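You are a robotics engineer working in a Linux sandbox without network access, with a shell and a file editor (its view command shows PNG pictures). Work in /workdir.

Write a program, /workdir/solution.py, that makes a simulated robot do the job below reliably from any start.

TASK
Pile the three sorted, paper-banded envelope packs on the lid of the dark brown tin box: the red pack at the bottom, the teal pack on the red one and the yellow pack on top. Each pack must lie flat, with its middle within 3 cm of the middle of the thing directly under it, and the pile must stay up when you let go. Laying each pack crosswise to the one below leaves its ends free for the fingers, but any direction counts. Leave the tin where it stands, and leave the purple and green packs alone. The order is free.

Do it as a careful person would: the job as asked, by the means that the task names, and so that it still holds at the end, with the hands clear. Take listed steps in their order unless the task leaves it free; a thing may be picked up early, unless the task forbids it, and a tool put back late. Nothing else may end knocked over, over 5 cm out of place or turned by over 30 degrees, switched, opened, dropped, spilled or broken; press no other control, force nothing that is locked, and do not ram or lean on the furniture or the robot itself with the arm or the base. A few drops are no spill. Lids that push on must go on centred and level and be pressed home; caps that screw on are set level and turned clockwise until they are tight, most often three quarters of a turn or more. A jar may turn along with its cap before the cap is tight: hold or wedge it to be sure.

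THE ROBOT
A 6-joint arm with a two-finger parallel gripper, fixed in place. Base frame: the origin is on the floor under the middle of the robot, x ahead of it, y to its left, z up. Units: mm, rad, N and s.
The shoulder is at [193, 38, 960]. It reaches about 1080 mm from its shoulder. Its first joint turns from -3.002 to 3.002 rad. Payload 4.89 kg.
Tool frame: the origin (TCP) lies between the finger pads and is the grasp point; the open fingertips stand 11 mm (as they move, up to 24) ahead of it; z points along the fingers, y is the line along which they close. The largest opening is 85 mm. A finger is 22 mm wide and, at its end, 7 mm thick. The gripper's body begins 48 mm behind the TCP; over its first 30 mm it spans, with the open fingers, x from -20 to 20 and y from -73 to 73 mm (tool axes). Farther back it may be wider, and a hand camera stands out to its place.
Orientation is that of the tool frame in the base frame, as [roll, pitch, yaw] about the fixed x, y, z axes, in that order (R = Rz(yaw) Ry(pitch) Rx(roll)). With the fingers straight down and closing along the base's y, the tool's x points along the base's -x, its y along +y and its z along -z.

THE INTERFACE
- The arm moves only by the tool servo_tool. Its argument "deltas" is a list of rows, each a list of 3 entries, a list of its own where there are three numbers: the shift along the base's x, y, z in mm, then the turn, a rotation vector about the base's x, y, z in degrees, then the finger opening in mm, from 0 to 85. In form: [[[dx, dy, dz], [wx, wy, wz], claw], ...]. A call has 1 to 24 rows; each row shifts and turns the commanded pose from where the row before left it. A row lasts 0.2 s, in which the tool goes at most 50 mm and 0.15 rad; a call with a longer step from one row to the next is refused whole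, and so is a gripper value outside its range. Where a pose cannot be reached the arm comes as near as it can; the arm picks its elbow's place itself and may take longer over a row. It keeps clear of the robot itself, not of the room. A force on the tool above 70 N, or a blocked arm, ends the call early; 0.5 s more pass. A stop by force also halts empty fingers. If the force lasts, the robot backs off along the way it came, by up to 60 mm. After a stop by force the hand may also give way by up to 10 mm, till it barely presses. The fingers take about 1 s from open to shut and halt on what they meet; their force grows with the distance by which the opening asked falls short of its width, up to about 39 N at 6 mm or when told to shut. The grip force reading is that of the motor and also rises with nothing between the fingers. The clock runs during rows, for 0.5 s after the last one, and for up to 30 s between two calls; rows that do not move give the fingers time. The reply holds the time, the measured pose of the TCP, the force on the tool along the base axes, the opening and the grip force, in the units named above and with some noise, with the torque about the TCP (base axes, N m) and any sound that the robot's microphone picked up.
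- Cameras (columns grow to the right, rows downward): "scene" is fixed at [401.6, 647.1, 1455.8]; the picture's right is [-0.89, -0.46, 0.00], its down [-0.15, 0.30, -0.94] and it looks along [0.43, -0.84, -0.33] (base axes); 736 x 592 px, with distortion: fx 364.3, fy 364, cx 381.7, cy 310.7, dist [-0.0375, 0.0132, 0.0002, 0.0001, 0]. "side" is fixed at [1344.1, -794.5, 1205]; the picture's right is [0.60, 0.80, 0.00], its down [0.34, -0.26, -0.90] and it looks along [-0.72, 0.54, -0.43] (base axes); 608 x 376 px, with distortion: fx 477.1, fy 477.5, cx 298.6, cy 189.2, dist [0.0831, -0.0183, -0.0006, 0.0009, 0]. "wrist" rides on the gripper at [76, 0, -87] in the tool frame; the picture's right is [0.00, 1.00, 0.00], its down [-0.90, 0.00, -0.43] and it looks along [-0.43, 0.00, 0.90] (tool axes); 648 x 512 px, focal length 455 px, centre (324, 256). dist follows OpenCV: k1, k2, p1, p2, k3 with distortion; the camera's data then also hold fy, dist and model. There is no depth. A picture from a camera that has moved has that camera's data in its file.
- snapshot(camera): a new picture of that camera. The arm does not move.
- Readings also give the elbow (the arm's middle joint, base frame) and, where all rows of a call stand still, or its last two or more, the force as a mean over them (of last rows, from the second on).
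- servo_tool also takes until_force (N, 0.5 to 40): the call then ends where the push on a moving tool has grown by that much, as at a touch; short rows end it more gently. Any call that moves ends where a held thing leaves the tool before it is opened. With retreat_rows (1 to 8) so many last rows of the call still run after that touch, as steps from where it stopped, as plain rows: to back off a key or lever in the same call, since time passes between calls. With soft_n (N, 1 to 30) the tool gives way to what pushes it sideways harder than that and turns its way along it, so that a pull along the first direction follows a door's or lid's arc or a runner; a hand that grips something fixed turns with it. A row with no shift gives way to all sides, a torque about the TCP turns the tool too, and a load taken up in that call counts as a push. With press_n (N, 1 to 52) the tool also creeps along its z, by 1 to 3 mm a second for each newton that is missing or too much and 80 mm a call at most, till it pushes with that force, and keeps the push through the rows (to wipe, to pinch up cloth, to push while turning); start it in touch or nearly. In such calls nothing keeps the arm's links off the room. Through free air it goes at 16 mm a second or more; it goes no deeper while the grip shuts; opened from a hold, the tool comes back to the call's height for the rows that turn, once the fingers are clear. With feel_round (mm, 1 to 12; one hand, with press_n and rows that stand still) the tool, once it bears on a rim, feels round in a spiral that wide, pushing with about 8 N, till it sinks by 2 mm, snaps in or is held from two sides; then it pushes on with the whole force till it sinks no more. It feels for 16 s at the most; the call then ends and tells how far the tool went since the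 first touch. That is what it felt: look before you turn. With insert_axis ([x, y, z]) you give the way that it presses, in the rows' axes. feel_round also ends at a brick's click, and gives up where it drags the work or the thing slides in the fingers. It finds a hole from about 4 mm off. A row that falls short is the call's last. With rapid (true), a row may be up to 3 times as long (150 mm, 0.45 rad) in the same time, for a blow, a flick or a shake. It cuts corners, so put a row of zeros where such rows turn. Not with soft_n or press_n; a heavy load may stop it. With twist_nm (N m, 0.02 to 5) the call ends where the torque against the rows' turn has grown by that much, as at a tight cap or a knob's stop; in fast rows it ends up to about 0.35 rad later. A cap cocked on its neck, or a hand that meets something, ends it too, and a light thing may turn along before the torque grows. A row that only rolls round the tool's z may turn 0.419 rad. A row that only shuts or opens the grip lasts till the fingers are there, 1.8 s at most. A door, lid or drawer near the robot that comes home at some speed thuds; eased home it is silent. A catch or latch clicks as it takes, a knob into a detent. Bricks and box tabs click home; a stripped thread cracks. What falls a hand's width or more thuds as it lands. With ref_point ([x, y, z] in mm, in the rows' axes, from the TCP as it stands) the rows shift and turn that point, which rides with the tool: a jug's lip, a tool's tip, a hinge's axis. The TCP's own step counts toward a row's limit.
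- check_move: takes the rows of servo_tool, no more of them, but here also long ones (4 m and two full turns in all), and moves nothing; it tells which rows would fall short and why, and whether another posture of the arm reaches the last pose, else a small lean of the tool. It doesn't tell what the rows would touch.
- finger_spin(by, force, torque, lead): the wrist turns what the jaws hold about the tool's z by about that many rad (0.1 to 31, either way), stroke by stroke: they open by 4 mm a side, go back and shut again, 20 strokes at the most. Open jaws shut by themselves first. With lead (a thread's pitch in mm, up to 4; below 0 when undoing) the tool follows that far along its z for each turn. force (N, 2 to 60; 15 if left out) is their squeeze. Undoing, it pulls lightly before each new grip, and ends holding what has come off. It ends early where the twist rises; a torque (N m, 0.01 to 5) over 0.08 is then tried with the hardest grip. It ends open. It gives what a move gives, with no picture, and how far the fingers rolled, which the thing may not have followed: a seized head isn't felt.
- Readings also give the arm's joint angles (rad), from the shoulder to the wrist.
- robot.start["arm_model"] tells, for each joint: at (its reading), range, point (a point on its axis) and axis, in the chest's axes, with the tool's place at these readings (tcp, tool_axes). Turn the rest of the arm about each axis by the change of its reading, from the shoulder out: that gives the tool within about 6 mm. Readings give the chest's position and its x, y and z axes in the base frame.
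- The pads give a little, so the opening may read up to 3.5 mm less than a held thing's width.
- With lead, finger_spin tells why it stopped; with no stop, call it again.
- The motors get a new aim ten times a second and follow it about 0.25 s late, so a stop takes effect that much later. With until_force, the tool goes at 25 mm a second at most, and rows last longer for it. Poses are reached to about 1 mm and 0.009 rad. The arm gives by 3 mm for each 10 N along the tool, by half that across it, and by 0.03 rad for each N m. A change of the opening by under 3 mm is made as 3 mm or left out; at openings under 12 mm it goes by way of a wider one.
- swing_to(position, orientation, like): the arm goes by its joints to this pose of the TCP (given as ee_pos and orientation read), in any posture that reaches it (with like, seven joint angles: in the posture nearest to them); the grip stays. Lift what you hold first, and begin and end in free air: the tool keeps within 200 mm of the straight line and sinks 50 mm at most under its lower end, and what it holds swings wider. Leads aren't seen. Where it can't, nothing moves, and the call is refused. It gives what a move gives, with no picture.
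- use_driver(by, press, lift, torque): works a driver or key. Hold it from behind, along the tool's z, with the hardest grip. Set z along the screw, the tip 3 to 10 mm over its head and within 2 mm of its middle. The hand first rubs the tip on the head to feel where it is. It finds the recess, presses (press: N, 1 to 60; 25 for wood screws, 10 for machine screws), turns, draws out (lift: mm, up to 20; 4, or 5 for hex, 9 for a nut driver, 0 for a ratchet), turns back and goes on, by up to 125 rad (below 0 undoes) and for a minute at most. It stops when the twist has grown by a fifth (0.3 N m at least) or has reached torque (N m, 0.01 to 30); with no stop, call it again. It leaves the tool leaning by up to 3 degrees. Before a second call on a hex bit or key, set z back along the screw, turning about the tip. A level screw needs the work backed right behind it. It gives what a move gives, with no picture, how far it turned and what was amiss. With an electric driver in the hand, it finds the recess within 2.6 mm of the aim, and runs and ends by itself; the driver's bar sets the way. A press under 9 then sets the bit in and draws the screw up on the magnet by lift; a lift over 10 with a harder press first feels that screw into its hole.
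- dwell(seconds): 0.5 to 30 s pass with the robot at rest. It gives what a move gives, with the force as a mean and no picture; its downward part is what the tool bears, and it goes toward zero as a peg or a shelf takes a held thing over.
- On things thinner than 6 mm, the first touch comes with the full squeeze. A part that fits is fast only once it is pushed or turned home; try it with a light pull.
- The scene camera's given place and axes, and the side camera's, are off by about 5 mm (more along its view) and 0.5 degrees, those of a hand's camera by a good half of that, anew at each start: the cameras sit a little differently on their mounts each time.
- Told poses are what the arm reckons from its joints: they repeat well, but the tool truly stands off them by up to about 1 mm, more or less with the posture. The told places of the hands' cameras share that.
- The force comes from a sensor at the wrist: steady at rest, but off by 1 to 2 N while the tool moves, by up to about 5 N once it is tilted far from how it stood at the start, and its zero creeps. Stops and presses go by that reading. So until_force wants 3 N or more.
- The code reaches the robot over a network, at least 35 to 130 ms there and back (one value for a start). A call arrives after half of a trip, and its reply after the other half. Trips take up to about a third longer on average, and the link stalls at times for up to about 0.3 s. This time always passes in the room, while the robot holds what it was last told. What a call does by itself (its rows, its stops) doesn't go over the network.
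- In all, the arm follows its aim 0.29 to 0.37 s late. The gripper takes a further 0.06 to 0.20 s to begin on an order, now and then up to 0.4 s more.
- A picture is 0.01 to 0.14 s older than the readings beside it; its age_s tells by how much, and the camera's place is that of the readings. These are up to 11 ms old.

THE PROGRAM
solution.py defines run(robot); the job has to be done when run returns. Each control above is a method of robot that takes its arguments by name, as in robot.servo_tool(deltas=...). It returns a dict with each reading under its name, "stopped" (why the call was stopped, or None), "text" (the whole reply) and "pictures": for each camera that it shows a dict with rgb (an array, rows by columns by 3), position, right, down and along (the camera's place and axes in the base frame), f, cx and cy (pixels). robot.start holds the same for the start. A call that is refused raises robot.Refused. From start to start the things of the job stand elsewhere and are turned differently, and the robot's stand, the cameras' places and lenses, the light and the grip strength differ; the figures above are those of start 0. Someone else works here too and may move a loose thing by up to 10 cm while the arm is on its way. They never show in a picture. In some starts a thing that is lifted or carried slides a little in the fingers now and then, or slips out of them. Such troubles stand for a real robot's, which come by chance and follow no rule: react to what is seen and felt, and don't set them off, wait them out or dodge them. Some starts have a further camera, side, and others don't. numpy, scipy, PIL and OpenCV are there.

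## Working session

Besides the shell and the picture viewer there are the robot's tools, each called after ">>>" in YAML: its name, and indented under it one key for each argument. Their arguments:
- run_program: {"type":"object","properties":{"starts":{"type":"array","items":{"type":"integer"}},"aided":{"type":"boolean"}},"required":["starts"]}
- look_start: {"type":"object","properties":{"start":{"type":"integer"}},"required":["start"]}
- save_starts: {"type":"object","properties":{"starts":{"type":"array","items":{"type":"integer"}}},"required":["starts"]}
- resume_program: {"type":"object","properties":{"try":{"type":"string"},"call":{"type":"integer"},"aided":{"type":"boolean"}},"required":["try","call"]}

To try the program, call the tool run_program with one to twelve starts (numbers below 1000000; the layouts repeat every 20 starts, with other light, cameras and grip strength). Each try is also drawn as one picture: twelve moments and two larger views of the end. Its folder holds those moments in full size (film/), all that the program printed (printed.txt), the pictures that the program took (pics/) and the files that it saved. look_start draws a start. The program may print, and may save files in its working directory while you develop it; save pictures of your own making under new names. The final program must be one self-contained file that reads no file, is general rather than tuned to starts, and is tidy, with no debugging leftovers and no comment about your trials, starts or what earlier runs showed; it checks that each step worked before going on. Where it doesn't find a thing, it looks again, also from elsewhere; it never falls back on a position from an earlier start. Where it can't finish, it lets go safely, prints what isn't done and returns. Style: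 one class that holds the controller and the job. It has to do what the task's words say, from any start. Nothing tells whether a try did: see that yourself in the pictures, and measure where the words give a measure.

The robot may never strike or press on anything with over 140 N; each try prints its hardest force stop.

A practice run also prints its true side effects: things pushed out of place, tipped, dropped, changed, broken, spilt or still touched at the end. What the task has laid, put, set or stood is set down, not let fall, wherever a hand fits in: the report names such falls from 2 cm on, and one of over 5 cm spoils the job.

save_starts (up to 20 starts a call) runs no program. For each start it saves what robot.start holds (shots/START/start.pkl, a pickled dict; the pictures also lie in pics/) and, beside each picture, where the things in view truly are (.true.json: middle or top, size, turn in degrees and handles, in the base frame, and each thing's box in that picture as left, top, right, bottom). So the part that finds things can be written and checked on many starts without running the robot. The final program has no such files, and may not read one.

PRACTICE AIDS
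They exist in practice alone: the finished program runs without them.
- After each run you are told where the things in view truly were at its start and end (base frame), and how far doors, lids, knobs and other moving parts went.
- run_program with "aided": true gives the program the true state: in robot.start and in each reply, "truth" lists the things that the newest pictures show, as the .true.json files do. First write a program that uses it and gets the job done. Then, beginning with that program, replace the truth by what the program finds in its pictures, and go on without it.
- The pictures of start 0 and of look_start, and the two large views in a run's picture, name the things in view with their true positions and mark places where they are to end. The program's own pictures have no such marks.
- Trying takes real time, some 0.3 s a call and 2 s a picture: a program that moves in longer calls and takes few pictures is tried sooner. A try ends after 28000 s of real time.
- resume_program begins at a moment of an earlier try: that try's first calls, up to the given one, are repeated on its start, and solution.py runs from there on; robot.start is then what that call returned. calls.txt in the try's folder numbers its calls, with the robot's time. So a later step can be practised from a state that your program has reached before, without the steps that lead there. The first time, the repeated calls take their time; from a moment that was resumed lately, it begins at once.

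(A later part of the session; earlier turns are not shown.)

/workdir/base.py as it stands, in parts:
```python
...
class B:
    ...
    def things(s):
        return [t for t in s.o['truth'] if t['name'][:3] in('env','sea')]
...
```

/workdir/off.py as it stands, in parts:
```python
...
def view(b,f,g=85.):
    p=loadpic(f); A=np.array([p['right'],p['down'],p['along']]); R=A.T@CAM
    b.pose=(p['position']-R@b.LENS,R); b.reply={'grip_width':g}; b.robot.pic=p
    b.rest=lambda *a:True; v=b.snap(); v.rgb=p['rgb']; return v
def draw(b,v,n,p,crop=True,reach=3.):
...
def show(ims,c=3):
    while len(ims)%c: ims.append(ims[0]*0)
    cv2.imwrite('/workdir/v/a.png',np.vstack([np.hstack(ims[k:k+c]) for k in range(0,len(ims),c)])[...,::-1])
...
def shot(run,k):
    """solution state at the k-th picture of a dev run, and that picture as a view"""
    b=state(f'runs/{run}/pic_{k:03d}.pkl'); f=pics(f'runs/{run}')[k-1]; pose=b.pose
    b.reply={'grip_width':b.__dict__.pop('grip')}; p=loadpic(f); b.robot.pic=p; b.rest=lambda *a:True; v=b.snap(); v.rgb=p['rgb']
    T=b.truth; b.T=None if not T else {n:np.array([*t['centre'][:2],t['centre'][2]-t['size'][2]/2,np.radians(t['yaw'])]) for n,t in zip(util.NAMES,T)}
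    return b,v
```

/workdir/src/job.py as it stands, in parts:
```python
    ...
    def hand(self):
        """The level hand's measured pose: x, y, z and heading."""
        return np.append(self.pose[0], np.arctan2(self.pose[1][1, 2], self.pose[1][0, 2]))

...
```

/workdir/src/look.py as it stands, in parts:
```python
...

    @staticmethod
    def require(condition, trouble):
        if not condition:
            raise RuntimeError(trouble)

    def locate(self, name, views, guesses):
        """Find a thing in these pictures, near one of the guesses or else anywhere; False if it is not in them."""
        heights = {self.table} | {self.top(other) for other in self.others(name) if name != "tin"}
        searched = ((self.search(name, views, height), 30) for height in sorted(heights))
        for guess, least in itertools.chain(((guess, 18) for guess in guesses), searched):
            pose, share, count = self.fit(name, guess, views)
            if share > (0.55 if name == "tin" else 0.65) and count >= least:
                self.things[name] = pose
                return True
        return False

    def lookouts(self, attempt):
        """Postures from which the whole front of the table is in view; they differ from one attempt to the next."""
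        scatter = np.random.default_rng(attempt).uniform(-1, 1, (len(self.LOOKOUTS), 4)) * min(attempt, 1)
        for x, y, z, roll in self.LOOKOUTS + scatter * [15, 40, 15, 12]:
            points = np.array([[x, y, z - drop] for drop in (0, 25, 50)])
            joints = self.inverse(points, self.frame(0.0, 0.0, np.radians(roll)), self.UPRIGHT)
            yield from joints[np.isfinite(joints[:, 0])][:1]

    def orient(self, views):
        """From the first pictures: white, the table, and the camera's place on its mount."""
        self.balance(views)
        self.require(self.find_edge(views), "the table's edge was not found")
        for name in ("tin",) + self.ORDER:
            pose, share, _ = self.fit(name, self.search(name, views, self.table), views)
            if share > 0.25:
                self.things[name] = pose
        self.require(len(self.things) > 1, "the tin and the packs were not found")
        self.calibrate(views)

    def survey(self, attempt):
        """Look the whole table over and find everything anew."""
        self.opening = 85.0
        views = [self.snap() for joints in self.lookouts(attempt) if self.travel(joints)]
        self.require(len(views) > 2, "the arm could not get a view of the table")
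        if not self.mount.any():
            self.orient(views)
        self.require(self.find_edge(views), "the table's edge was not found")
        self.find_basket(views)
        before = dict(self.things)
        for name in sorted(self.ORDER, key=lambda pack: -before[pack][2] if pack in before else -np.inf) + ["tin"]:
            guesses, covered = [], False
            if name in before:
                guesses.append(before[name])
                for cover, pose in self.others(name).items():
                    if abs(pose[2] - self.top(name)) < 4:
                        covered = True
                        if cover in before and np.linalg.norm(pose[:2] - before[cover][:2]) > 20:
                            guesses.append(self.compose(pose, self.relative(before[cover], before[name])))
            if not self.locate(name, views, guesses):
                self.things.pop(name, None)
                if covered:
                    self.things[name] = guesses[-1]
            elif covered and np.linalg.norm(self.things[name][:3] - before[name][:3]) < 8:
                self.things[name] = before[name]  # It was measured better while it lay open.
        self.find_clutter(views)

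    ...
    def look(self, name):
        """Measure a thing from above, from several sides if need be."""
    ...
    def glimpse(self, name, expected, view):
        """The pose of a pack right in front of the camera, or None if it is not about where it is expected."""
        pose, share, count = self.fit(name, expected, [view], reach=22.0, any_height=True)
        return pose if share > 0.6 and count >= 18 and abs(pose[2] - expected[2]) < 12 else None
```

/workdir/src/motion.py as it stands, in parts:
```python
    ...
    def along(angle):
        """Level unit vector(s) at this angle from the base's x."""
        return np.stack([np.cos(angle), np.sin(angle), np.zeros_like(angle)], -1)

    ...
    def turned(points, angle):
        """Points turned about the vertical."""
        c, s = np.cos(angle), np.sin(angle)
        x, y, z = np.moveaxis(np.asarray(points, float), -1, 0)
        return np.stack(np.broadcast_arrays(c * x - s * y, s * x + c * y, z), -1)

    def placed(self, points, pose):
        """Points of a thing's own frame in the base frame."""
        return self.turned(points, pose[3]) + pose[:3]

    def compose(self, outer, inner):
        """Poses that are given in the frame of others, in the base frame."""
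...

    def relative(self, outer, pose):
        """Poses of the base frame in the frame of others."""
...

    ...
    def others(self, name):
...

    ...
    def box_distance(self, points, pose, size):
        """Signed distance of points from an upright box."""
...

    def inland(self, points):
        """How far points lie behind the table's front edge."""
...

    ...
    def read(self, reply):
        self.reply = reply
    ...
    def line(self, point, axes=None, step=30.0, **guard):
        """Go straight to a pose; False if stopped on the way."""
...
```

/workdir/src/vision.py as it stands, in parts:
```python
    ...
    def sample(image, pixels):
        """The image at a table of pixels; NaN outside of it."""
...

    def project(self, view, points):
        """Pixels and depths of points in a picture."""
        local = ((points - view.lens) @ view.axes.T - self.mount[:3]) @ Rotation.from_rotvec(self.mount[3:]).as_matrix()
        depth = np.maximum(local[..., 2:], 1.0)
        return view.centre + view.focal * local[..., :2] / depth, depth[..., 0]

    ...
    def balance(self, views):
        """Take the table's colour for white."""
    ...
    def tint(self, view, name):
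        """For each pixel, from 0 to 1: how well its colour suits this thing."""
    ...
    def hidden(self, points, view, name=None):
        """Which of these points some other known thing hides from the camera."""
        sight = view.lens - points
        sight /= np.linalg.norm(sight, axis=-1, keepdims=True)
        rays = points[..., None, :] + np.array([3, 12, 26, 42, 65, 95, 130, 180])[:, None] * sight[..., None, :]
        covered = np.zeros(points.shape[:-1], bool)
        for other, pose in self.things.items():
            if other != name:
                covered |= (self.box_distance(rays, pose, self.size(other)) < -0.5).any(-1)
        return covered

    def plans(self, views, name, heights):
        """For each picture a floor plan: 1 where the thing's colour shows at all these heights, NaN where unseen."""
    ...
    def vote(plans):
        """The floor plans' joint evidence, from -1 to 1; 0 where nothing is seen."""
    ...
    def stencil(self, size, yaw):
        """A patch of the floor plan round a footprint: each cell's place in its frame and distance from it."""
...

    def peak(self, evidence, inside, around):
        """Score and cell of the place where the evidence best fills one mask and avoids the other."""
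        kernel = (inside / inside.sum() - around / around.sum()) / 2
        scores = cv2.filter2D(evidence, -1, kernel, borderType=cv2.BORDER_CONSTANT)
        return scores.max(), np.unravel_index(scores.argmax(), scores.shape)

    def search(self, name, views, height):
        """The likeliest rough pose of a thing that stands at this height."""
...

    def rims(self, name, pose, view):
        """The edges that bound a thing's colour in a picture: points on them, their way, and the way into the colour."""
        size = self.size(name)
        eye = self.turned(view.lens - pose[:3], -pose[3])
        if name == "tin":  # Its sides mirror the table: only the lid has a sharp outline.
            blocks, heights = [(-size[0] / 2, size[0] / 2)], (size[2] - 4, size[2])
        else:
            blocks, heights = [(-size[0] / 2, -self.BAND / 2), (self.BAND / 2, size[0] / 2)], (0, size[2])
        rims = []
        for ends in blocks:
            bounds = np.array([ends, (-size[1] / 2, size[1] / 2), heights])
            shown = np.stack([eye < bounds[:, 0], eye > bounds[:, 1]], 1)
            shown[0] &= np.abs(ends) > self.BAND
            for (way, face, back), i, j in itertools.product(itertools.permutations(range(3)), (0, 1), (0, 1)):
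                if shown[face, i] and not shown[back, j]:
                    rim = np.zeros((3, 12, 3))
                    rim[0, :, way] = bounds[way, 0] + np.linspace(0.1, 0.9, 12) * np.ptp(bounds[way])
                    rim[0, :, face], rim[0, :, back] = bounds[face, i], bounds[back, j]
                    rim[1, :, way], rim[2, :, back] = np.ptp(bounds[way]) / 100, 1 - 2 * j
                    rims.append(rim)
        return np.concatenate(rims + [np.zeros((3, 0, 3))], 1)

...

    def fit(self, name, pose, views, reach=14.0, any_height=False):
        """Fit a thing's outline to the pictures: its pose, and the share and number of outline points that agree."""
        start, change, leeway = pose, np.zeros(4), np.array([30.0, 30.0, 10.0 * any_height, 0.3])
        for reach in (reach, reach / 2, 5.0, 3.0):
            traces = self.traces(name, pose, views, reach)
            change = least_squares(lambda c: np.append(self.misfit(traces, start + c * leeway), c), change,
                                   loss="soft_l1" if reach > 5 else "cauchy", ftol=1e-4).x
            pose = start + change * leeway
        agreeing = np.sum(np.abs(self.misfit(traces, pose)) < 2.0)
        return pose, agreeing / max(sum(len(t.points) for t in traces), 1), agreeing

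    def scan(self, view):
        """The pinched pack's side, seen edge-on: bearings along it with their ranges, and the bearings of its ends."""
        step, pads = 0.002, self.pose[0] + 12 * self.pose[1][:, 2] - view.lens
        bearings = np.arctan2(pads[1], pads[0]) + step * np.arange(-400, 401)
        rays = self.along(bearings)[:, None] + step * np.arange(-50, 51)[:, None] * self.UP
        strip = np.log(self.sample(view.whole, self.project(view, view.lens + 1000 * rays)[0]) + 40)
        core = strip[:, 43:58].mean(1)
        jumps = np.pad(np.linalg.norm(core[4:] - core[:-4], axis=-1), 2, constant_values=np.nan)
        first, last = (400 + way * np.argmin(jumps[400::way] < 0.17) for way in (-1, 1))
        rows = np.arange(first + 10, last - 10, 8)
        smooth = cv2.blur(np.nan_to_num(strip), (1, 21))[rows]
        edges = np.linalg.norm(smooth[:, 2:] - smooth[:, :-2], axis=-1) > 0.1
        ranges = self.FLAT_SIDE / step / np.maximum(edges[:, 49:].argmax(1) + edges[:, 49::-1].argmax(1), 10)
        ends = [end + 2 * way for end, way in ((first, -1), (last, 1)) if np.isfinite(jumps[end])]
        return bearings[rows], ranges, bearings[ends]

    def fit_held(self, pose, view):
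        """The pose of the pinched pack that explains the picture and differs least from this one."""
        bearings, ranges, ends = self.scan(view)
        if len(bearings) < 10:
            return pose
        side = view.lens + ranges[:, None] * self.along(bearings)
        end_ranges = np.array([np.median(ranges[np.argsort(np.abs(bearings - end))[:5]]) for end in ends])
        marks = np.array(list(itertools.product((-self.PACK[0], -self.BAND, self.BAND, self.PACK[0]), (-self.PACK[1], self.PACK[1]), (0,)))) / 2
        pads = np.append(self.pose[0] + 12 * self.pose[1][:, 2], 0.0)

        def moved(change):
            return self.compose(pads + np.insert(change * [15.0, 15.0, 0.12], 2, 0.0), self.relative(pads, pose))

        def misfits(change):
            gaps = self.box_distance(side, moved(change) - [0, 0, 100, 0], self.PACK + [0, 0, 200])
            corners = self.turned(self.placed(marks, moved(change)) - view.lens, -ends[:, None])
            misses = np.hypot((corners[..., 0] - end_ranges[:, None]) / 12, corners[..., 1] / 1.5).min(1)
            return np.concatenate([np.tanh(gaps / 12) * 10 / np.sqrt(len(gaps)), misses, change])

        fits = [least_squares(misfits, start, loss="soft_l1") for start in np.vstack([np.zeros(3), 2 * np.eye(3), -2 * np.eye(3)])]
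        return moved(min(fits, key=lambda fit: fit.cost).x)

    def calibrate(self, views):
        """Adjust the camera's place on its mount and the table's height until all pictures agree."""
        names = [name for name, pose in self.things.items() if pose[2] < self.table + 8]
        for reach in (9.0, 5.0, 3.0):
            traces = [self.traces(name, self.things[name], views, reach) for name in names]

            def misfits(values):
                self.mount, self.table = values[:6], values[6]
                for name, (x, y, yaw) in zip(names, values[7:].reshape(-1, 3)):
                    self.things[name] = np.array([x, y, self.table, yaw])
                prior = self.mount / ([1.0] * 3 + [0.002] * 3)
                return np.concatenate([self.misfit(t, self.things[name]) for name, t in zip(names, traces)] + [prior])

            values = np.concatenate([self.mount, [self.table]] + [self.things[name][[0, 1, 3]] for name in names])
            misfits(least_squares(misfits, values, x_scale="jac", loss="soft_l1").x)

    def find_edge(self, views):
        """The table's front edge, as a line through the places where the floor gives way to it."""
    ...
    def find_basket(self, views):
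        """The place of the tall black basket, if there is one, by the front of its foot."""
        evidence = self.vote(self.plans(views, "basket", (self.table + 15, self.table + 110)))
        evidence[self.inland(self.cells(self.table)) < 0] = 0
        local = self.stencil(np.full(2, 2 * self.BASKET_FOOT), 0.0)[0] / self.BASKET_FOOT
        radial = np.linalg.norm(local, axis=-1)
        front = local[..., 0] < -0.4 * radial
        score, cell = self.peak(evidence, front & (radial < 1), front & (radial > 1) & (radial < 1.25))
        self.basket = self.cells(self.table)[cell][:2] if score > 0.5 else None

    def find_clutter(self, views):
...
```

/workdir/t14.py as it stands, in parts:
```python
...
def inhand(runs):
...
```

View /workdir/v/a.png

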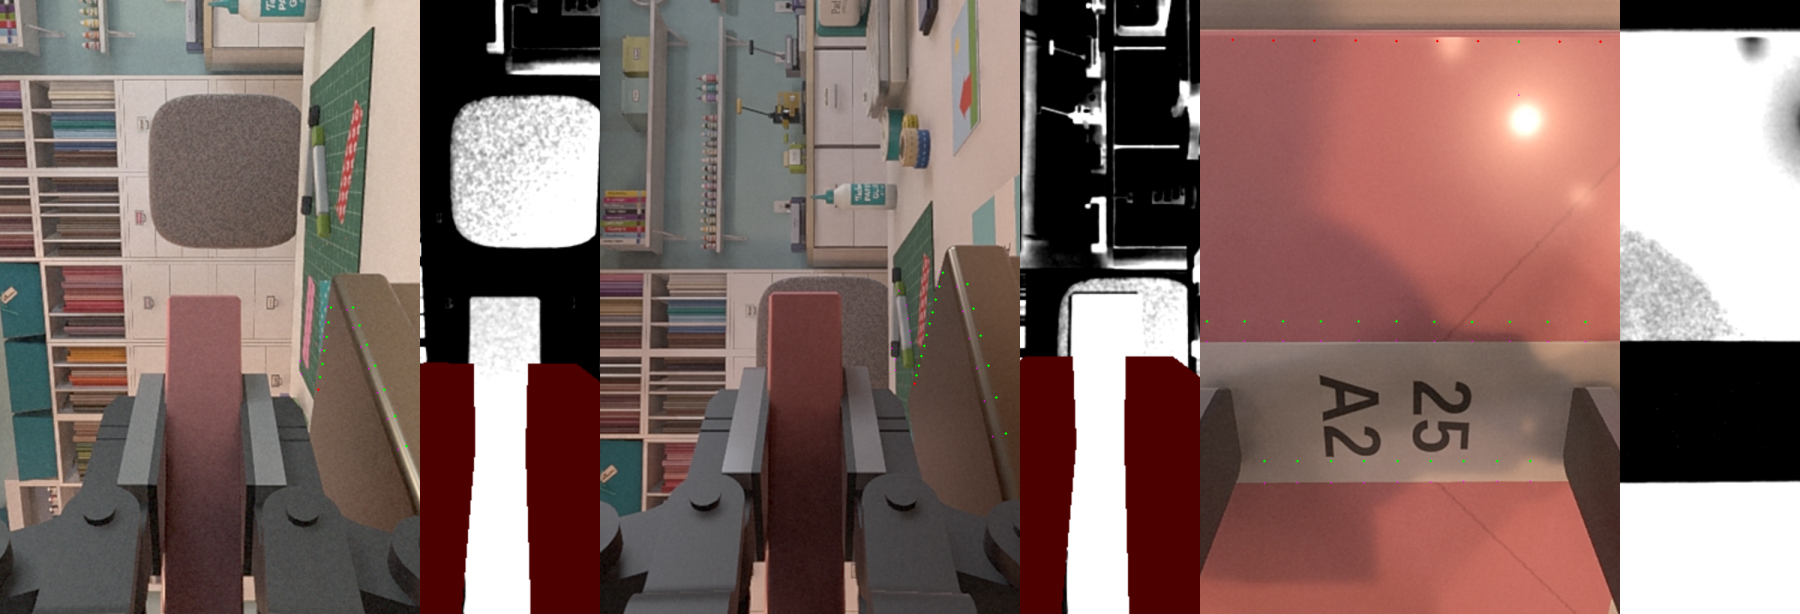

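```bash
cd /workdir; cat > t20.py <<'E'
from off import *
b,v=shot('014_start14',7)
p,s,c=b.fit('red',b.things['red'],[v],22.,True); print(p,s,c, b.pose[0], b.T['red'])
m=draw(b,v,'red',p,crop=False)
t=b.tint(v,'red'); t=cv2.resize(np.dstack([np.nan_to_num(t,nan=.3)*255,np.nan_to_num(t)*255,np.nan_to_num(t)*255]).astype('u1'),None,fx=2,fy=2)
show([cv2.resize(x,None,fx=.6,fy=.6,interpolation=cv2.INTER_AREA) for x in (m,t)],2)
E
python3 t20.py; grep -h "learn_height" runs/01[34]*/log.txt | cut -c1-40 | tr '\n' ' '; for r in runs/01[34]*; do grep -m1 "things" $r/log.txt | sed 's/.*table/table/'; done
```

```text
[ 6.62269465e+02 -3.07112651e+00  7.42629430e+02  1.56553759e-03] 0.5679012345679012 46 [663.8  -4.8 767.3] [662.  -7. 735.   0.]
  < learn_height 1.96 -> None cpu 0.0   < learn_height 0.50 -> None cpu 0.0   < learn_height -4.77 -> None cpu 0.0   < learn_height -2.05 -> None cpu 0.0   < learn_height -0.90 -> None cpu 0.0   < learn_height 0.45 -> None cpu 0.0   < learn_height 6.35 -> None cpu 0.0   < learn_height 2.91 -> None cpu 0.0   < learn_height -6.17 -> None cpu 0.0   < learn_height 2.24 -> None cpu 0.0   < learn_height -3.59 -> None cpu 0.0   < learn_height -0.59 -> None cpu 0.0   < learn_height -1.79 -> None cpu 0.0   < learn_height 3.89 -> None cpu 0.0   < learn_height -1.54 -> None cpu 0.0   < learn_height -0.83 -> None cpu 0.0 table 732.7 basket [992. 236.] mount [1.141, 0.669, 0.347, -0.002, -0.002, 0.001]
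table 734.0 basket [988. 272.] mount [1.942, 3.483, 0.415, -0.003, -0.005, -0.006]
table 739.7 basket [992. 280.] mount [-1.217, 0.302, 0.144, -0.002, -0.0, -0.001]
table 737.0 basket [944. 240.] mount [2.847, -2.25, -0.592, 0.006, 0.002, -0.003]
table 735.6 basket [992. 236.] mount [-3.202, 0.38, 0.206, -0.008, 0.006, -0.002]
table 734.2 basket [992. 236.] mount [2.07, 2.425, 0.604, 0.004, -0.001, -0.0]
table 728.5 basket [992. 236.] mount [0.852, 2.231, 0.618, 0.0, 0.001, 0.002]
table 732.8 basket [992. 276.] mount [2.662, -7.068, -0.789, 0.002, -0.002, 0.004]
table 741.0 basket [992. 236.] mount [1.92, -1.957, -0.447, -0.004, -0.002, -0.007]
table 734.7 basket [944. 232.] mount [-1.377, 0.2, 0.164, -0.007, -0.002, -0.002]
table 742.5 basket [944. 272.] mount [3.937, 3.025, 0.604, -0.001, 0.002, -0.004]
table 732.6 basket [992. 232.] mount [1.117, -2.604, -0.733, -0.008, 0.003, 0.0]
table 738.3 basket [992. 188.] mount [2.822, -1.263, -0.493, -0.003, -0.006, 0.0]
table 735.6 basket [992. 236.] mount [-2.926, 0.439, 0.215, -0.008, 0.006, -0.002]
table 736.5 basket [992. 236.] mount [0.606, 1.832, 0.312, 0.008, 0.007, -0.003]
table 730.9 basket [988. 236.] mount [-1.93, -0.419, -0.074, -0.001, -0.002, 0.001]
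table 736.4 basket [992. 232.] mount [0.975, -0.562, -0.67, 0.002, 0.0, -0.007]
table 735.6 basket [992. 236.] mount [3.055, -1.75, -0.336, -0.002, -0.0, 0.004]
```

View /workdir/v/a.png

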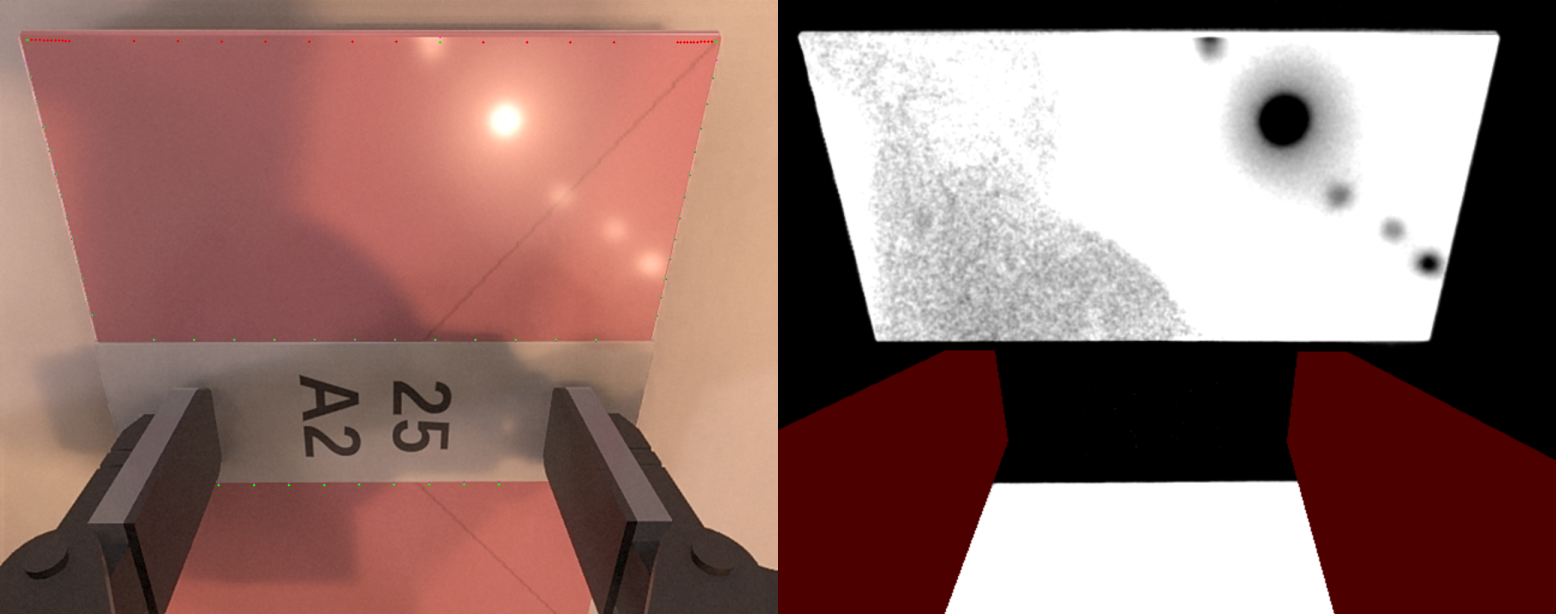

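```bash
cd /workdir; cat > t21.py <<'E'
from off import *
import sys
ims=[]
for run in sys.argv[1:]:
    V=[shot(run,k) for k in range(1,6)]; b=V[0][0]; T=V[-1][0].T; V=[v for _,v in V]
    b.balance(V); b.find_edge(V); b.find_basket(V)
    ev=b.vote(b.plans(V,'tin',(735,830)))
    p=b.search('tin',V,735.); print(run,p,b.basket, b.fit('tin',p,V)[1:], T['tin'], b.fit('tin',T['tin'],V)[1:])
    ims.append(cv2.resize(np.dstack([((ev+1)*127).astype('u1')]*3)[::-1,::-1],None,fx=2,fy=2))
    if run==sys.argv[1]: ims.append(cv2.resize(np.hstack([V[0].rgb,V[1].rgb]),ims[0].shape[1::-1]))
show(ims,2)
E
python3 t21.py 014_start13 014_start14 014_start7
```

```text
014_start13 [1036.  168.  735.    0.] [936. 232.] (np.float64(0.3333333333333333), np.int64(16)) [ 713.         -451.          734.5           2.77507351] (np.float64(0.7307692307692307), np.int64(95))
014_start14 [ 7.80000000e+02 -1.64000000e+02  7.35000000e+02  3.92699082e-01] [948. 268.] (np.float64(0.45714285714285713), np.int64(64)) [ 7.7400000e+02 -1.6100000e+02  7.3450000e+02  4.1887902e-01] (np.float64(0.4014084507042254), np.int64(57))
014_start7 [ 8.24000000e+02 -8.40000000e+01  7.35000000e+02 -6.54498469e-01] [984. 240.] (np.float64(0.768), np.int64(96)) [829.         -87.         734.5          2.53072742] (np.float64(0.768), np.int64(96))
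```

View /workdir/v/a.png

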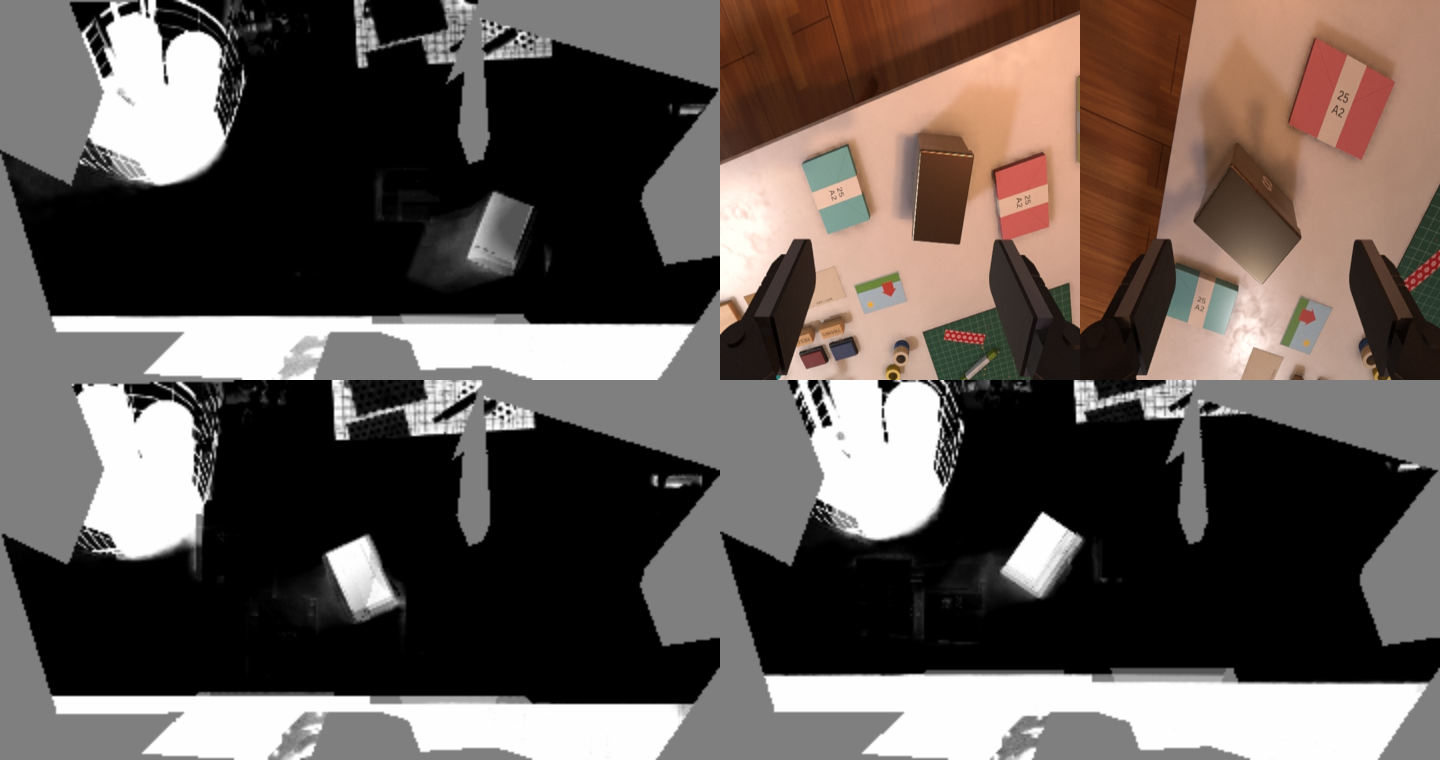

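```bash
cd /workdir; cp -r src src_014; python3 - <<'E'
import re
p='src/vision.py'; s=open(p).read()

old=s[s.index('    def peak(self'):s.index('    def rims(self')]
new='''    @staticmethod
    def match(evidence, inside, around):
        """For each cell, from -1 to 1: how well the evidence round it fills one mask and avoids the other."""
        kernel = (inside / inside.sum() - around / around.sum()) / 2
        return cv2.filter2D(evidence, -1, kernel, borderType=cv2.BORDER_CONSTANT)

    def search(self, name, views, height):
        """The likeliest rough poses of a thing that stands at this height."""
        size, cells = self.size(name), self.cells(height)
        evidence = self.vote(self.plans(views, name, (height, height + size[2])))
        for other, pose in self.others(name).items():
            if pose[2] > height + size[2] - 4:
                evidence[self.box_distance(self.cells(pose[2] + 1), pose, self.size(other)) < 4] = 0
        if name == "tin":
            evidence[self.inland(cells) < 3] = 0
        yaws, scores = np.radians(np.arange(-90, 90, 7.5)), []
        for yaw in yaws:
            local, distance = self.stencil(size, yaw)
            band = np.abs(local[..., 0]) < (0 if name == "tin" else self.BAND / 2)
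            scores.append(self.match(evidence, (distance < 0) & ~band, (distance < 16) & ((distance > 2) | band)))
        yaws, scores = yaws[np.argmax(scores, axis=0)], np.max(scores, axis=0)
        if self.basket is not None:
            scores[np.linalg.norm(cells[..., :2] - self.basket, axis=-1) < self.BASKET_FOOT] = -1
        for _ in range(3):
            cell = np.unravel_index(scores.argmax(), scores.shape)
            yield np.append(cells[cell], yaws[cell])
            scores[np.linalg.norm(cells - cells[cell], axis=-1) < 80] = -1

'''
s=s.replace(old,new)
s=s.replace('''        score, cell = self.peak(evidence, front & (radial < 1), front & (radial > 1) & (radial < 1.25))
        self.basket = self.cells(self.table)[cell][:2] if score > 0.5 else None
''','''        scores = self.match(evidence, front & (radial < 1), front & (radial > 1) & (radial < 1.25))
        self.basket = self.cells(self.table).reshape(-1, 3)[scores.argmax(), :2] if scores.max() > 0.5 else None
''')
s=s.replace('''    def project(self, view, points):
        """Pixels and depths of points in a picture."""
        local = ((points - view.lens) @ view.axes.T - self.mount[:3]) @ Rotation.from_rotvec(self.mount[3:]).as_matrix()
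''','''    def eye(self, view):
        """Where the camera really was for a picture."""
        return view.lens + self.mount[:3] @ view.axes

    def project(self, view, points):
        """Pixels and depths of points in a picture."""
        local = (points - self.eye(view)) @ view.axes.T @ Rotation.from_rotvec(self.mount[3:]).as_matrix()
''')
s=s.replace("eye = self.turned(view.lens - pose[:3], -pose[3])","eye = self.turned(self.eye(view) - pose[:3], -pose[3])")
s=s.replace("np.stack([eye < bounds[:, 0], eye > bounds[:, 1]], 1)","np.stack([eye < bounds[:, 0] - 3, eye > bounds[:, 1] + 3], 1)")
s=s.replace("sight = view.lens - points","sight = self.eye(view) - points")
s=s.replace('''    def fit(self, name, pose, views, reach=14.0, any_height=False):''','''    def fit(self, name, pose, views, reach=14.0, leeway=(30.0, 30.0, 0.0, 0.3)):''')
s=s.replace('''        start, change, leeway = pose, np.zeros(4), np.array([30.0, 30.0, 10.0 * any_height, 0.3])''','''        start, change = pose, np.zeros(4)''')

old=s[s.index('    def scan(self'):s.index('    def calibrate(self')]
new='''    def scan(self, view):
        """The pinched pack's side, seen edge-on: bearings along it with their ranges, and the bearings of its ends."""
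        step, eye = 0.002, self.eye(view)
        pads = self.pose[0] + 12 * self.pose[1][:, 2] - eye
        bearings = np.arctan2(pads[1], pads[0]) + step * np.arange(-400, 401)
        rays = eye + 1000 * (self.along(bearings)[:, None] + step * np.arange(-80, 81)[:, None] * self.UP)
        strip = np.log(self.sample(view.whole, self.project(view, rays)[0]) + 40)
        change = np.pad(strip[4:, 73:88].mean(1) - strip[:-4, 73:88].mean(1), ((2, 2), (0, 0)), constant_values=np.nan)
        # The fingers cast shadows on what lies between them: there only a change of hue counts.
        shaded = np.arange(-400, 401) > -60
        change[shaded] -= 0.7 * change[shaded].mean(1, keepdims=True)
        jumps = np.linalg.norm(change, axis=-1) / np.where(shaded, 0.1, 0.17)
        first, last = (400 + way * np.argmin(jumps[400::way] < 1) for way in (-1, 1))
        ends = [end + 2 * way for end, way in ((first, -1), (last, 1)) if np.isfinite(jumps[end])]
        rows = np.arange(first + 10, last - 10, 8)
        smooth = cv2.blur(np.nan_to_num(strip), (1, 21))[rows]
        slopes = np.linalg.norm(smooth[:, 2:] - smooth[:, :-2], axis=-1)
        up, down = ((half > 0.1).argmax(1) for half in (slopes[:, 79:], slopes[:, 79::-1]))
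        clear = (np.minimum(up, down) > 12) & (np.abs(up - down) < 0.4 * (up + down)) & (rows < 420)
        return bearings[rows[clear]], self.FLAT_SIDE / step / (up + down)[clear], bearings[ends]

    def fit_held(self, pose, view):
        """The pose of the pinched pack that explains the picture and differs least from this one."""
        bearings, ranges, ends = self.scan(view)
        eye = np.append(self.eye(view)[:2], pose[2] + self.PACK[2] / 2)
        side = eye + ranges[:, None] * self.along(bearings)
        marks = np.array([(x, y, 0) for x in (-self.PACK[0], -self.BAND, self.BAND, self.PACK[0])
                          for y in (-self.PACK[1], self.PACK[1])]) / 2
        pads = np.append(self.pose[0] + 12 * self.pose[1][:, 2], 0.0)

        def moved(change):
            return self.compose(pads + np.insert(change * [15.0, 15.0, 0.12], 2, 0.0), self.relative(pads, pose))

        def misfits(change):
            prism = (moved(change) - [0, 0, 100, 0], self.PACK + [0, 0, 200])
            sights = self.placed(marks, moved(change)) - eye
            shown = self.box_distance(eye + 0.97 * sights, *prism) > 0
            misses = np.where(shown, np.abs(self.turned(sights, -ends[:, None])[..., 1]), 100).min(1)
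            gaps = self.box_distance(side, *prism)
            return np.concatenate([np.tanh(gaps / 10) * 6 / np.sqrt(len(gaps) + 5), misses / 2, change])

        starts = np.vstack([np.zeros(3), 2 * np.eye(3), -2 * np.eye(3)])
        return moved(min((least_squares(misfits, start, loss="soft_l1") for start in starts), key=lambda f: f.cost).x)

'''
s=s.replace(old,new)
open(p,'w').write(s)

p='src/look.py'; s=open(p).read()
s=s.replace("searched = ((self.search(name, views, height), 30) for height in sorted(heights))","searched = ((guess, 30) for height in sorted(heights) for guess in self.search(name, views, height))")
s=s.replace('''        for name in ("tin",) + self.ORDER:
            pose, share, _ = self.fit(name, self.search(name, views, self.table), views)
''','''        self.find_basket(views)
        for name in ("tin",) + self.ORDER:
            fits = [self.fit(name, guess, views) for guess in self.search(name, views, self.table)]
            pose, share, _ = max(fits, key=lambda fit: fit[2])
''')
s=s.replace("reach=22.0, any_height=True)","reach=22.0, leeway=(30.0, 30.0, 10.0, 0.3))")
open(p,'w').write(s)
E
cat > t16.py <<'E'
from t14 import *
import sys
np.set_printoptions(precision=1,suppress=True,linewidth=250)
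D=((0,0,0),(10,0,0),(0,10,0),(0,-10,0),(0,0,.15),(0,40,0),(0,-40,0),(-30,0,0)); A=[]
for run,k,n in inhand(sys.argv[1:]):
    b,v=shot(run,k); T=b.T[n]; h=b.hand(); out=[]; row=[]
    be,r,e=b.scan(v)
    for d in D:
        g=b.compose(h+[*b.turned([d[0],d[1],0],h[3]),d[2]],b.relative(h,T)); p=b.fit_held(g,v); x=b.relative(h,p)-b.relative(h,T); out.append('(%3.0f%4.0f%4.0f)'%(x[0],x[1],np.degrees(x[3])))
        row.append((np.hypot(*x[:2]),np.hypot(*(p-g)[:2])))
    A.append(row)
    if row[0][0]>7 or min(x[1] for x in row[5:])<12: print(run[4:],k,n[0],len(be),len(e),*out)
A=np.array(A); print(len(A),'err med',np.median(A[...,0],0),'90%',np.percentile(A[...,0],90,0),'max',A[...,0].max(0))
E
python3 t16.py $(ls runs | grep '^01[234]')
```

```text
start2 10 r 0 1 (  0  -1   0) (  9   3   0) (  4   1  -0) ( -3  -3  -0) ( -8   4   9) ( 21   8  -1) (-18 -10  -1) (-26 -11   1)
start2 34 y 14 1 ( -7   7   1) ( -7   7   2) ( -6   7   0) (-12  10   5) (-12  10   8) ( -6   7  -0) ( -7   7   1) ( -7   6   0)
start10 35 y 27 1 ( 11  -3   1) ( 11  -3   1) ( 11  -3   1) ( 11  -2   2) ( 11   2   5) ( 11  -3   0) ( 11  -2   2) ( 11  -2   1)
start10 36 y 29 1 ( 10  -3   1) ( 10  -3   0) ( 10  -3   0) ( 10  -3   1) ( 10   1   4) ( 10  -3  -0) ( 10  -3   1) ( 10  -3   1)
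start11 11 r 3 2 (  0 -29 -17) (  2 -27 -17) (  3 -26 -17) ( -3 -32 -17) (  1 -28 -17) ( -2  13   1) (-12 -41 -17) ( -1  -2  -1)
start12 19 r 18 1 (  7  -3  -2) (  8  -3  -2) (  8  -3  -2) (  7  -3  -2) ( -3   1   6) (  8  -3  -2) (  7  -3  -1) (  6  -2  -1)
start12 36 r 19 1 (  8  -2  -2) (  9  -3  -3) (  9  -3  -2) (  8  -2  -2) ( -3   1   6) (  9  -3  -3) (  7  -3  -2) (  6  -2  -1)
start4 33 y 5 1 ( -3  -6  -0) ( -3  -6  -0) ( -3  -6  -0) ( -4  -6  -0) ( -1   5   8) ( -3  -5   0) ( -4  -6   0) ( -4  -6   0)
start7 33 y 42 2 ( -2 -12  -9) ( -1 -12  -9) ( -1 -11  -9) ( -2 -12  -9) ( -1 -11  -8) (  5   1 -20) ( -2 -12  -9) ( -2 -12  -9)
126 err med [2.4 2.4 2.5 2.6 3.2 2.5 2.8 2.8] 90% [ 5.4  6.2  6.9  5.4 12.4  7.6  7.4  6.1] max [28.8 27.1 26.6 32.  28.3 55.9 60.6 27.8]
```

```bash
cd /workdir; cat > t19.py <<'E'
from off import *
import sys
np.set_printoptions(precision=0,suppress=True,linewidth=250)
ims=[]
for run,k,n in eval(sys.argv[1]):
    b,v=shot(run,k); T=b.T[n]; be,r,e=b.scan(v); eye=b.eye(v)
    m=np.ascontiguousarray((255*(v.rgb/255.)**.6).astype('u1'))
    for x,y in zip(be,r):
        for s in(-1,1):
            q=b.project(v,eye+y*b.along(x)+[0,0,s*6.9])[0]; cv2.circle(m,tuple(q.round().astype(int)),1,(255,0,255),-1)
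    for x in e:
        q=b.project(v,eye+100*b.along(x)+np.array([[0,0,-12],[0,0,12]]))[0].round().astype(int); cv2.line(m,tuple(q[0]),tuple(q[1]),(255,0,0),1)
    marks=np.array([(x,y,z) for x in (-146,-38,38,146) for y in (-111,111) for z in (0,32)])/2
    for q in b.project(v,b.placed(marks,T))[0]: cv2.circle(m,tuple(q.round().astype(int)),2,(0,255,0),-1)
    ims.append(cv2.resize(m[:,220:430],None,fx=1.5,fy=1.5))
    side=eye+r[:,None]*b.along(be); print(run,k,b.box_distance(side,T-[0,0,100,0],b.PACK+[0,0,200])[::2], b.mount[:3])
show(ims,len(ims))
E
python3 t19.py "[('014_start11',11,'red'),('014_start7',33,'yellow'),('013_start2',10,'red'),('014_start10',35,'yellow'),('013_start2',34,'yellow'),('014_start12',19,'red')]"
```

```text
014_start11 11 [-2. -1.] [ 3. -6. -3.]
014_start7 33 [2. 1. 2. 2. 1. 1. 2. 2. 4. 1. 1. 2. 3. 1. 1. 4. 4. 4. 0. 1. 4.] [-2.  1. -4.]
013_start2 10 [] [-1. -2.  4.]
014_start10 35 [ -9.  -9.  -9.  -9. -11. -11. -10. -10. -11.  -8. -12.  -8.  -6.  -7.] [ 1.  5. -5.]
013_start2 34 [-2. -4. -3. -2.  5.  6.  3.] [-1. -2.  4.]
014_start12 19 [ 1. -2. -3. -2. -2. -0.  5. -6. -8.] [ 2. -5.  5.]
```

View /workdir/v/a.png

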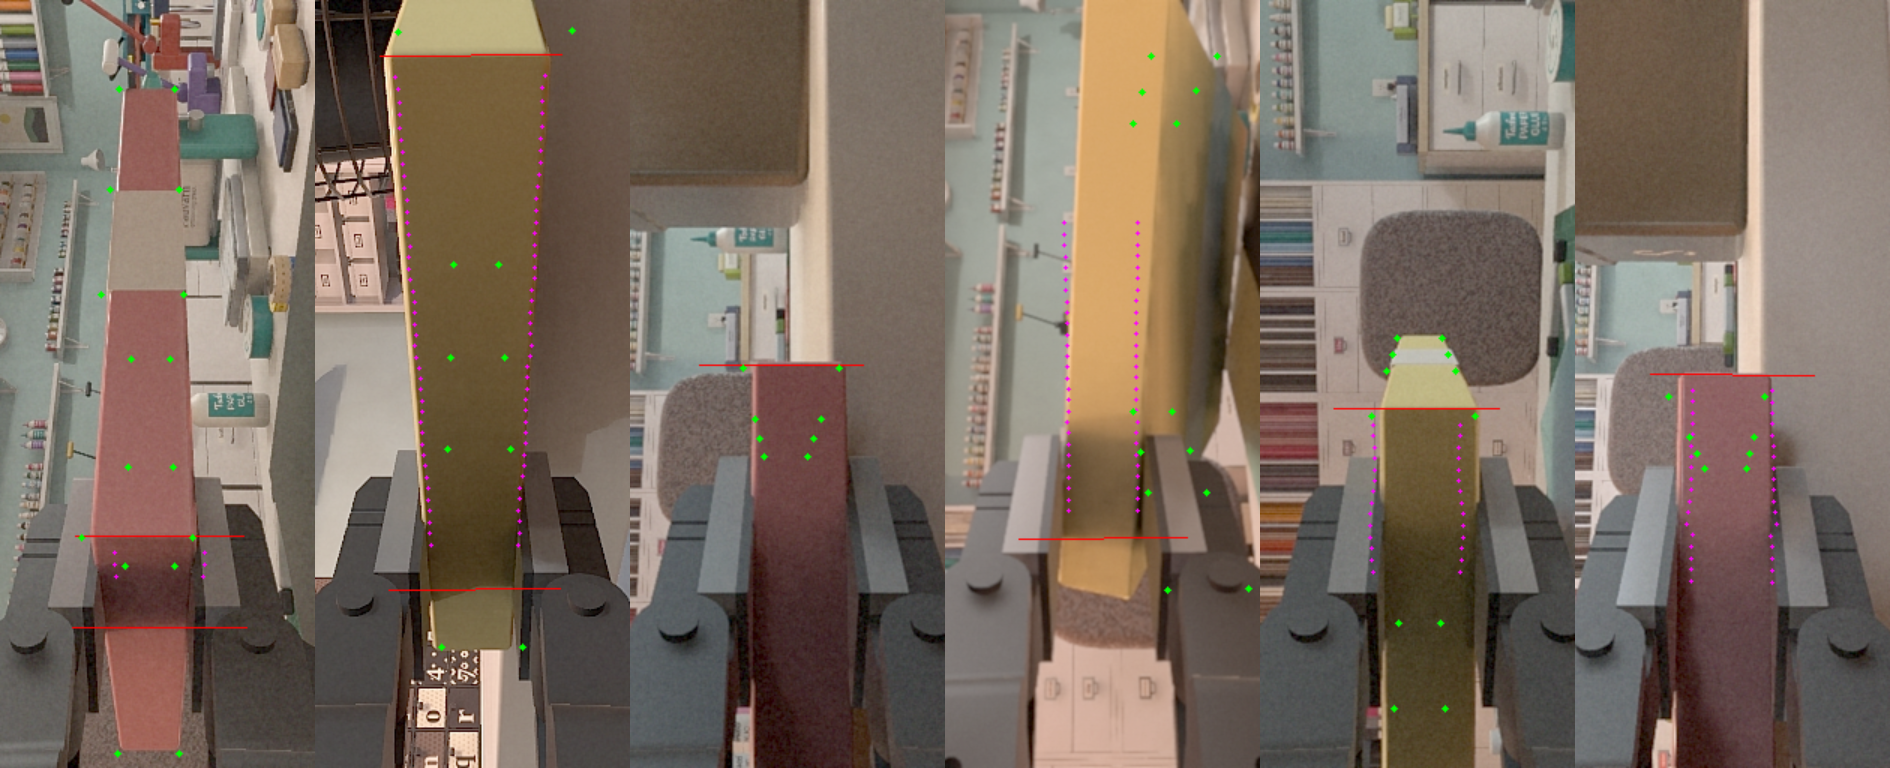

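```bash
cd /workdir; grep -n "pic3[2-8] " runs/014_start10/log.txt | cut -c1-200; awk '/>> pinch yellow/,0' runs/014_start10/log.txt | cut -c1-150 | head -50
```

```text
265:      #155 pic32 truth env [ 864 -255  838] y56 t0 | sea [ 879 -245  782] y-170 t0 | env [ 859 -247  854] y27 t0 | env [658 204 743] y0 t0
269:      #158 pic33 truth env [ 864 -255  838] y56 t0 | sea [ 879 -245  782] y-170 t0 | env [ 859 -247  854] y27 t0 | env [626 204 743] y0 t0
284:      #167 pic34 truth env [ 864 -255  838] y56 t0 | sea [ 879 -245  782] y-170 t0 | env [ 859 -247  854] y27 t0 | env [625 204 743] y0 t0
294:      #173 pic35 truth env [ 864 -255  838] y56 t0 | sea [ 879 -245  782] y-170 t0 | env [ 859 -247  854] y27 t0 | env [ 868 -249  889] y-36 t17
301:      #177 pic36 truth env [ 864 -255  838] y56 t0 | sea [ 879 -245  782] y-170 t0 | env [ 859 -247  854] y27 t0 | env [ 853 -236  890] y-35 t16
320:      #189 pic37 truth env [ 864 -255  838] y56 t0 | sea [ 879 -245  782] y-170 t0 | env [ 859 -247  854] y27 t0 | env [ 856 -239  870] y-36 t0
324:      #192 pic38 truth env [ 864 -255  838] y56 t0 | sea [ 879 -245  782] y-170 t0 | env [ 859 -247  854] y27 t0 | env [ 856 -239  870] y-36 t0
>> pinch yellow [555.4 242.9 742.9 -15.0d]
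      #160 servo t267.5 n19 pos[ 554.7  -52.  1112.3] F[ 0.1  1.  -1.9] w44.5  
  < travel q[-0.8, 0.1, 1.7, 1.0, 0.7, 1.0] -> True cpu 0.0
      #161 swing t270.0 n0 pos[ 710.5 -212.1 1330.7] F[-1.3  2.3  1. ] w44.5  
      #162 servo t275.5 n24 pos[501.7 257.2 742.6] F[-1.   1.5  0.5] w44.5  
  < travel q[0.63, 0.87, 2.19, 1.49, -2.47, 1.57] -> True cpu 0.1
      #163 servo t276.4 n1 pos[503.  257.  742.9] F[-1.4  0.6  0.6] w44.5  
      #164 servo t279.5 n12 pos[556.1 243.1 743.4] F[-1.4  1.8  0.8] w44.5  
      #165 servo t281.0 n1 pos[556.  243.2 743.3] F[-1.3  1.6  1.1] w15.7  
      #166 servo t281.9 n1 pos[556.  243.2 743.4] F[-1.5  1.7  1. ] w15.7  
      #167 pic34 truth env [ 864 -255  838] y56 t0 | sea [ 879 -245  782] y-170 t0 | env [ 859 -247  854] y27 t0 | env [625 204 743] y0 t0
  < seen_hold yellow [78.8 -17.8 -8.0 15.0d] v34 -> [81.5 -23.2 -8.0 14.3d] cpu 0.7
  < pinch yellow [555.4 242.9 742.9 -15.0d] -> ([78.8 -17.8 -8.0 15.0d], [81.5 -23.2 -8.0 14.3d]) cpu 0.8
>> lay yellow teal [78.8 -17.8 -8.0 15.0d] [81.5 -23.2 -8.0 14.3d]
      #168 servo t284.0 n3 pos[556.1 243.2 758.4] F[-1.1  2.  -0.4] w15.7  
      #169 servo t286.9 n11 pos[625.6 242.4 912.6] F[-1.2  1.  -0.3] w15.7  
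      #170 servo t290.8 n15 pos[ 819.4 -166.1  911.7] F[-0.6  2.5  2.2] w17.3  
  < travel q[-0.19, 0.76, 1.52, 0.71, -2.25, 1.57] -> True cpu 0.0
      #171 servo t291.7 n1 pos[ 819.7 -166.7  911.8] F[-0.6  1.8  2.1] w17.3  
      #172 servo t292.6 n1 pos[ 819.6 -166.6  911.6] F[-0.7  2.2  2.3] w17.3  
      #173 pic35 truth env [ 864 -255  838] y56 t0 | sea [ 879 -245  782] y-170 t0 | env [ 859 -247  854] y27 t0 | env [ 868 -249  889] y-36 t17
  < seen_hold yellow [81.5 -23.2 -8.0 14.3d] v35 -> [110.7 -21.7 -8.0 14.4d] cpu 0.5
  < fit teal [860.6 -247.0 845.9 26.5d] (v35) -> ([856.4 -244.9 845.9 24.8d], 0.55, 48) cpu 0.0
      #174 servo t294.2 n1 pos[ 803.6 -153.8  912.1] F[-1.3  1.3  1.4] w17.3  
  < travel q[-0.18, 0.73, 1.58, 0.74, -2.27, 1.57] -> True cpu 0.0
      #175 servo t295.2 n1 pos[ 803.8 -153.7  911.7] F[-1.3  1.3  1.5] w17.3  
      #176 servo t296.1 n1 pos[ 803.4 -153.7  911.4] F[-0.9  1.6  1.8] w17.3  
      #177 pic36 truth env [ 864 -255  838] y56 t0 | sea [ 879 -245  782] y-170 t0 | env [ 859 -247  854] y27 t0 | env [ 853 -236  890] y-35 t16
  < seen_hold yellow [110.7 -21.7 -8.0 14.4d] v36 -> [110.3 -22.2 -8.0 14.4d] cpu 0.6
  < fit teal [860.6 -247.0 845.9 26.5d] (v36) -> ([857.3 -244.8 845.9 25.4d], 0.71, 67) cpu 0.0
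      #178 servo t298.8 n2 pos[ 803.3 -153.6  879.9] F[-1.   1.8  3.2] w16.0  
      #179 servo t300.1 n3 pos[ 803.3 -153.6  880. ] F[-1.2  1.6  3. ] w16.0  
      #180 servo t304.7 n24 pos[ 803.4 -153.8  869.4] F[-0.5  2.   3.6] w15.7 stopped in row 20: the force on the tool changed by as much as was asked
  < touch 869.87 10.00 -> True cpu 0.0
      #181 servo t306.0 n1 pos[ 803.6 -153.8  868.7] F[-1.3  1.5  2.4] w24.0  
      #182 servo t307.1 n2 pos[ 803.6 -153.8  868.7] F[-1.2  1.2  2.2] w24.0  
      #183 servo t309.2 n7 pos[ 768.1 -111.6  868.3] F[-1.1  1.8  2.6] w24.0  
      #184 servo t310.5 n3 pos[ 767.6 -111.4  958.3] F[-1.1  1.7  1.9] w24.0  
  < lay yellow teal [78.8 -17.8 -8.0 15.0d] [81.5 -23.2 -8.0 14.3d] -> None cpu 1.4
>> survey 3
      #185 servo t314.3 n15 pos[ 710.9 -212.6 1330.1] F[-0.2  2.3  0.6] w84.8  
  < travel q[-0.8, 0.1, 1.7, 1.0, -0.7, 1.0] -> True cpu 0.0
      #186 swing t316.8 n0 pos[ 554.7  -52.  1113.7] F[ 0.2  0.6 -1. ] w84.8  
      #187 servo t321.3 n19 pos[ 527.4 -501.  1198.8] F[-0.1  0.1  0.1] w84.8  
  < travel q[-1.02, 0.47, 0.83, 1.3, 1.57, -0.69] -> True cpu 0.0
      #188 servo t322.2 n1 pos[ 527.8 -500.5 1198.8] F[0.2 0.3 0. ] w84.8  
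      #189 pic37 truth env [ 864 -255  838] y56 t0 | sea [ 879 -245  782] y-170 t0 | env [ 859 -247  854] y27 t0 | env [ 856 -239  870] y-36 t0
      #190 servo t324.5 n7 pos[ 667.6 -304.5 1099.6] F[0.1 0.  0.3] w84.8  
  < travel q[-0.66, 0.42, 1.16, 1.59, 1.57, 0.42] -> True cpu 0.0
      #191 servo t325.4 n1 pos[ 667.5 -305.3 1099.2] F[-0.3 -0.1 -0.4] w84.8  
```

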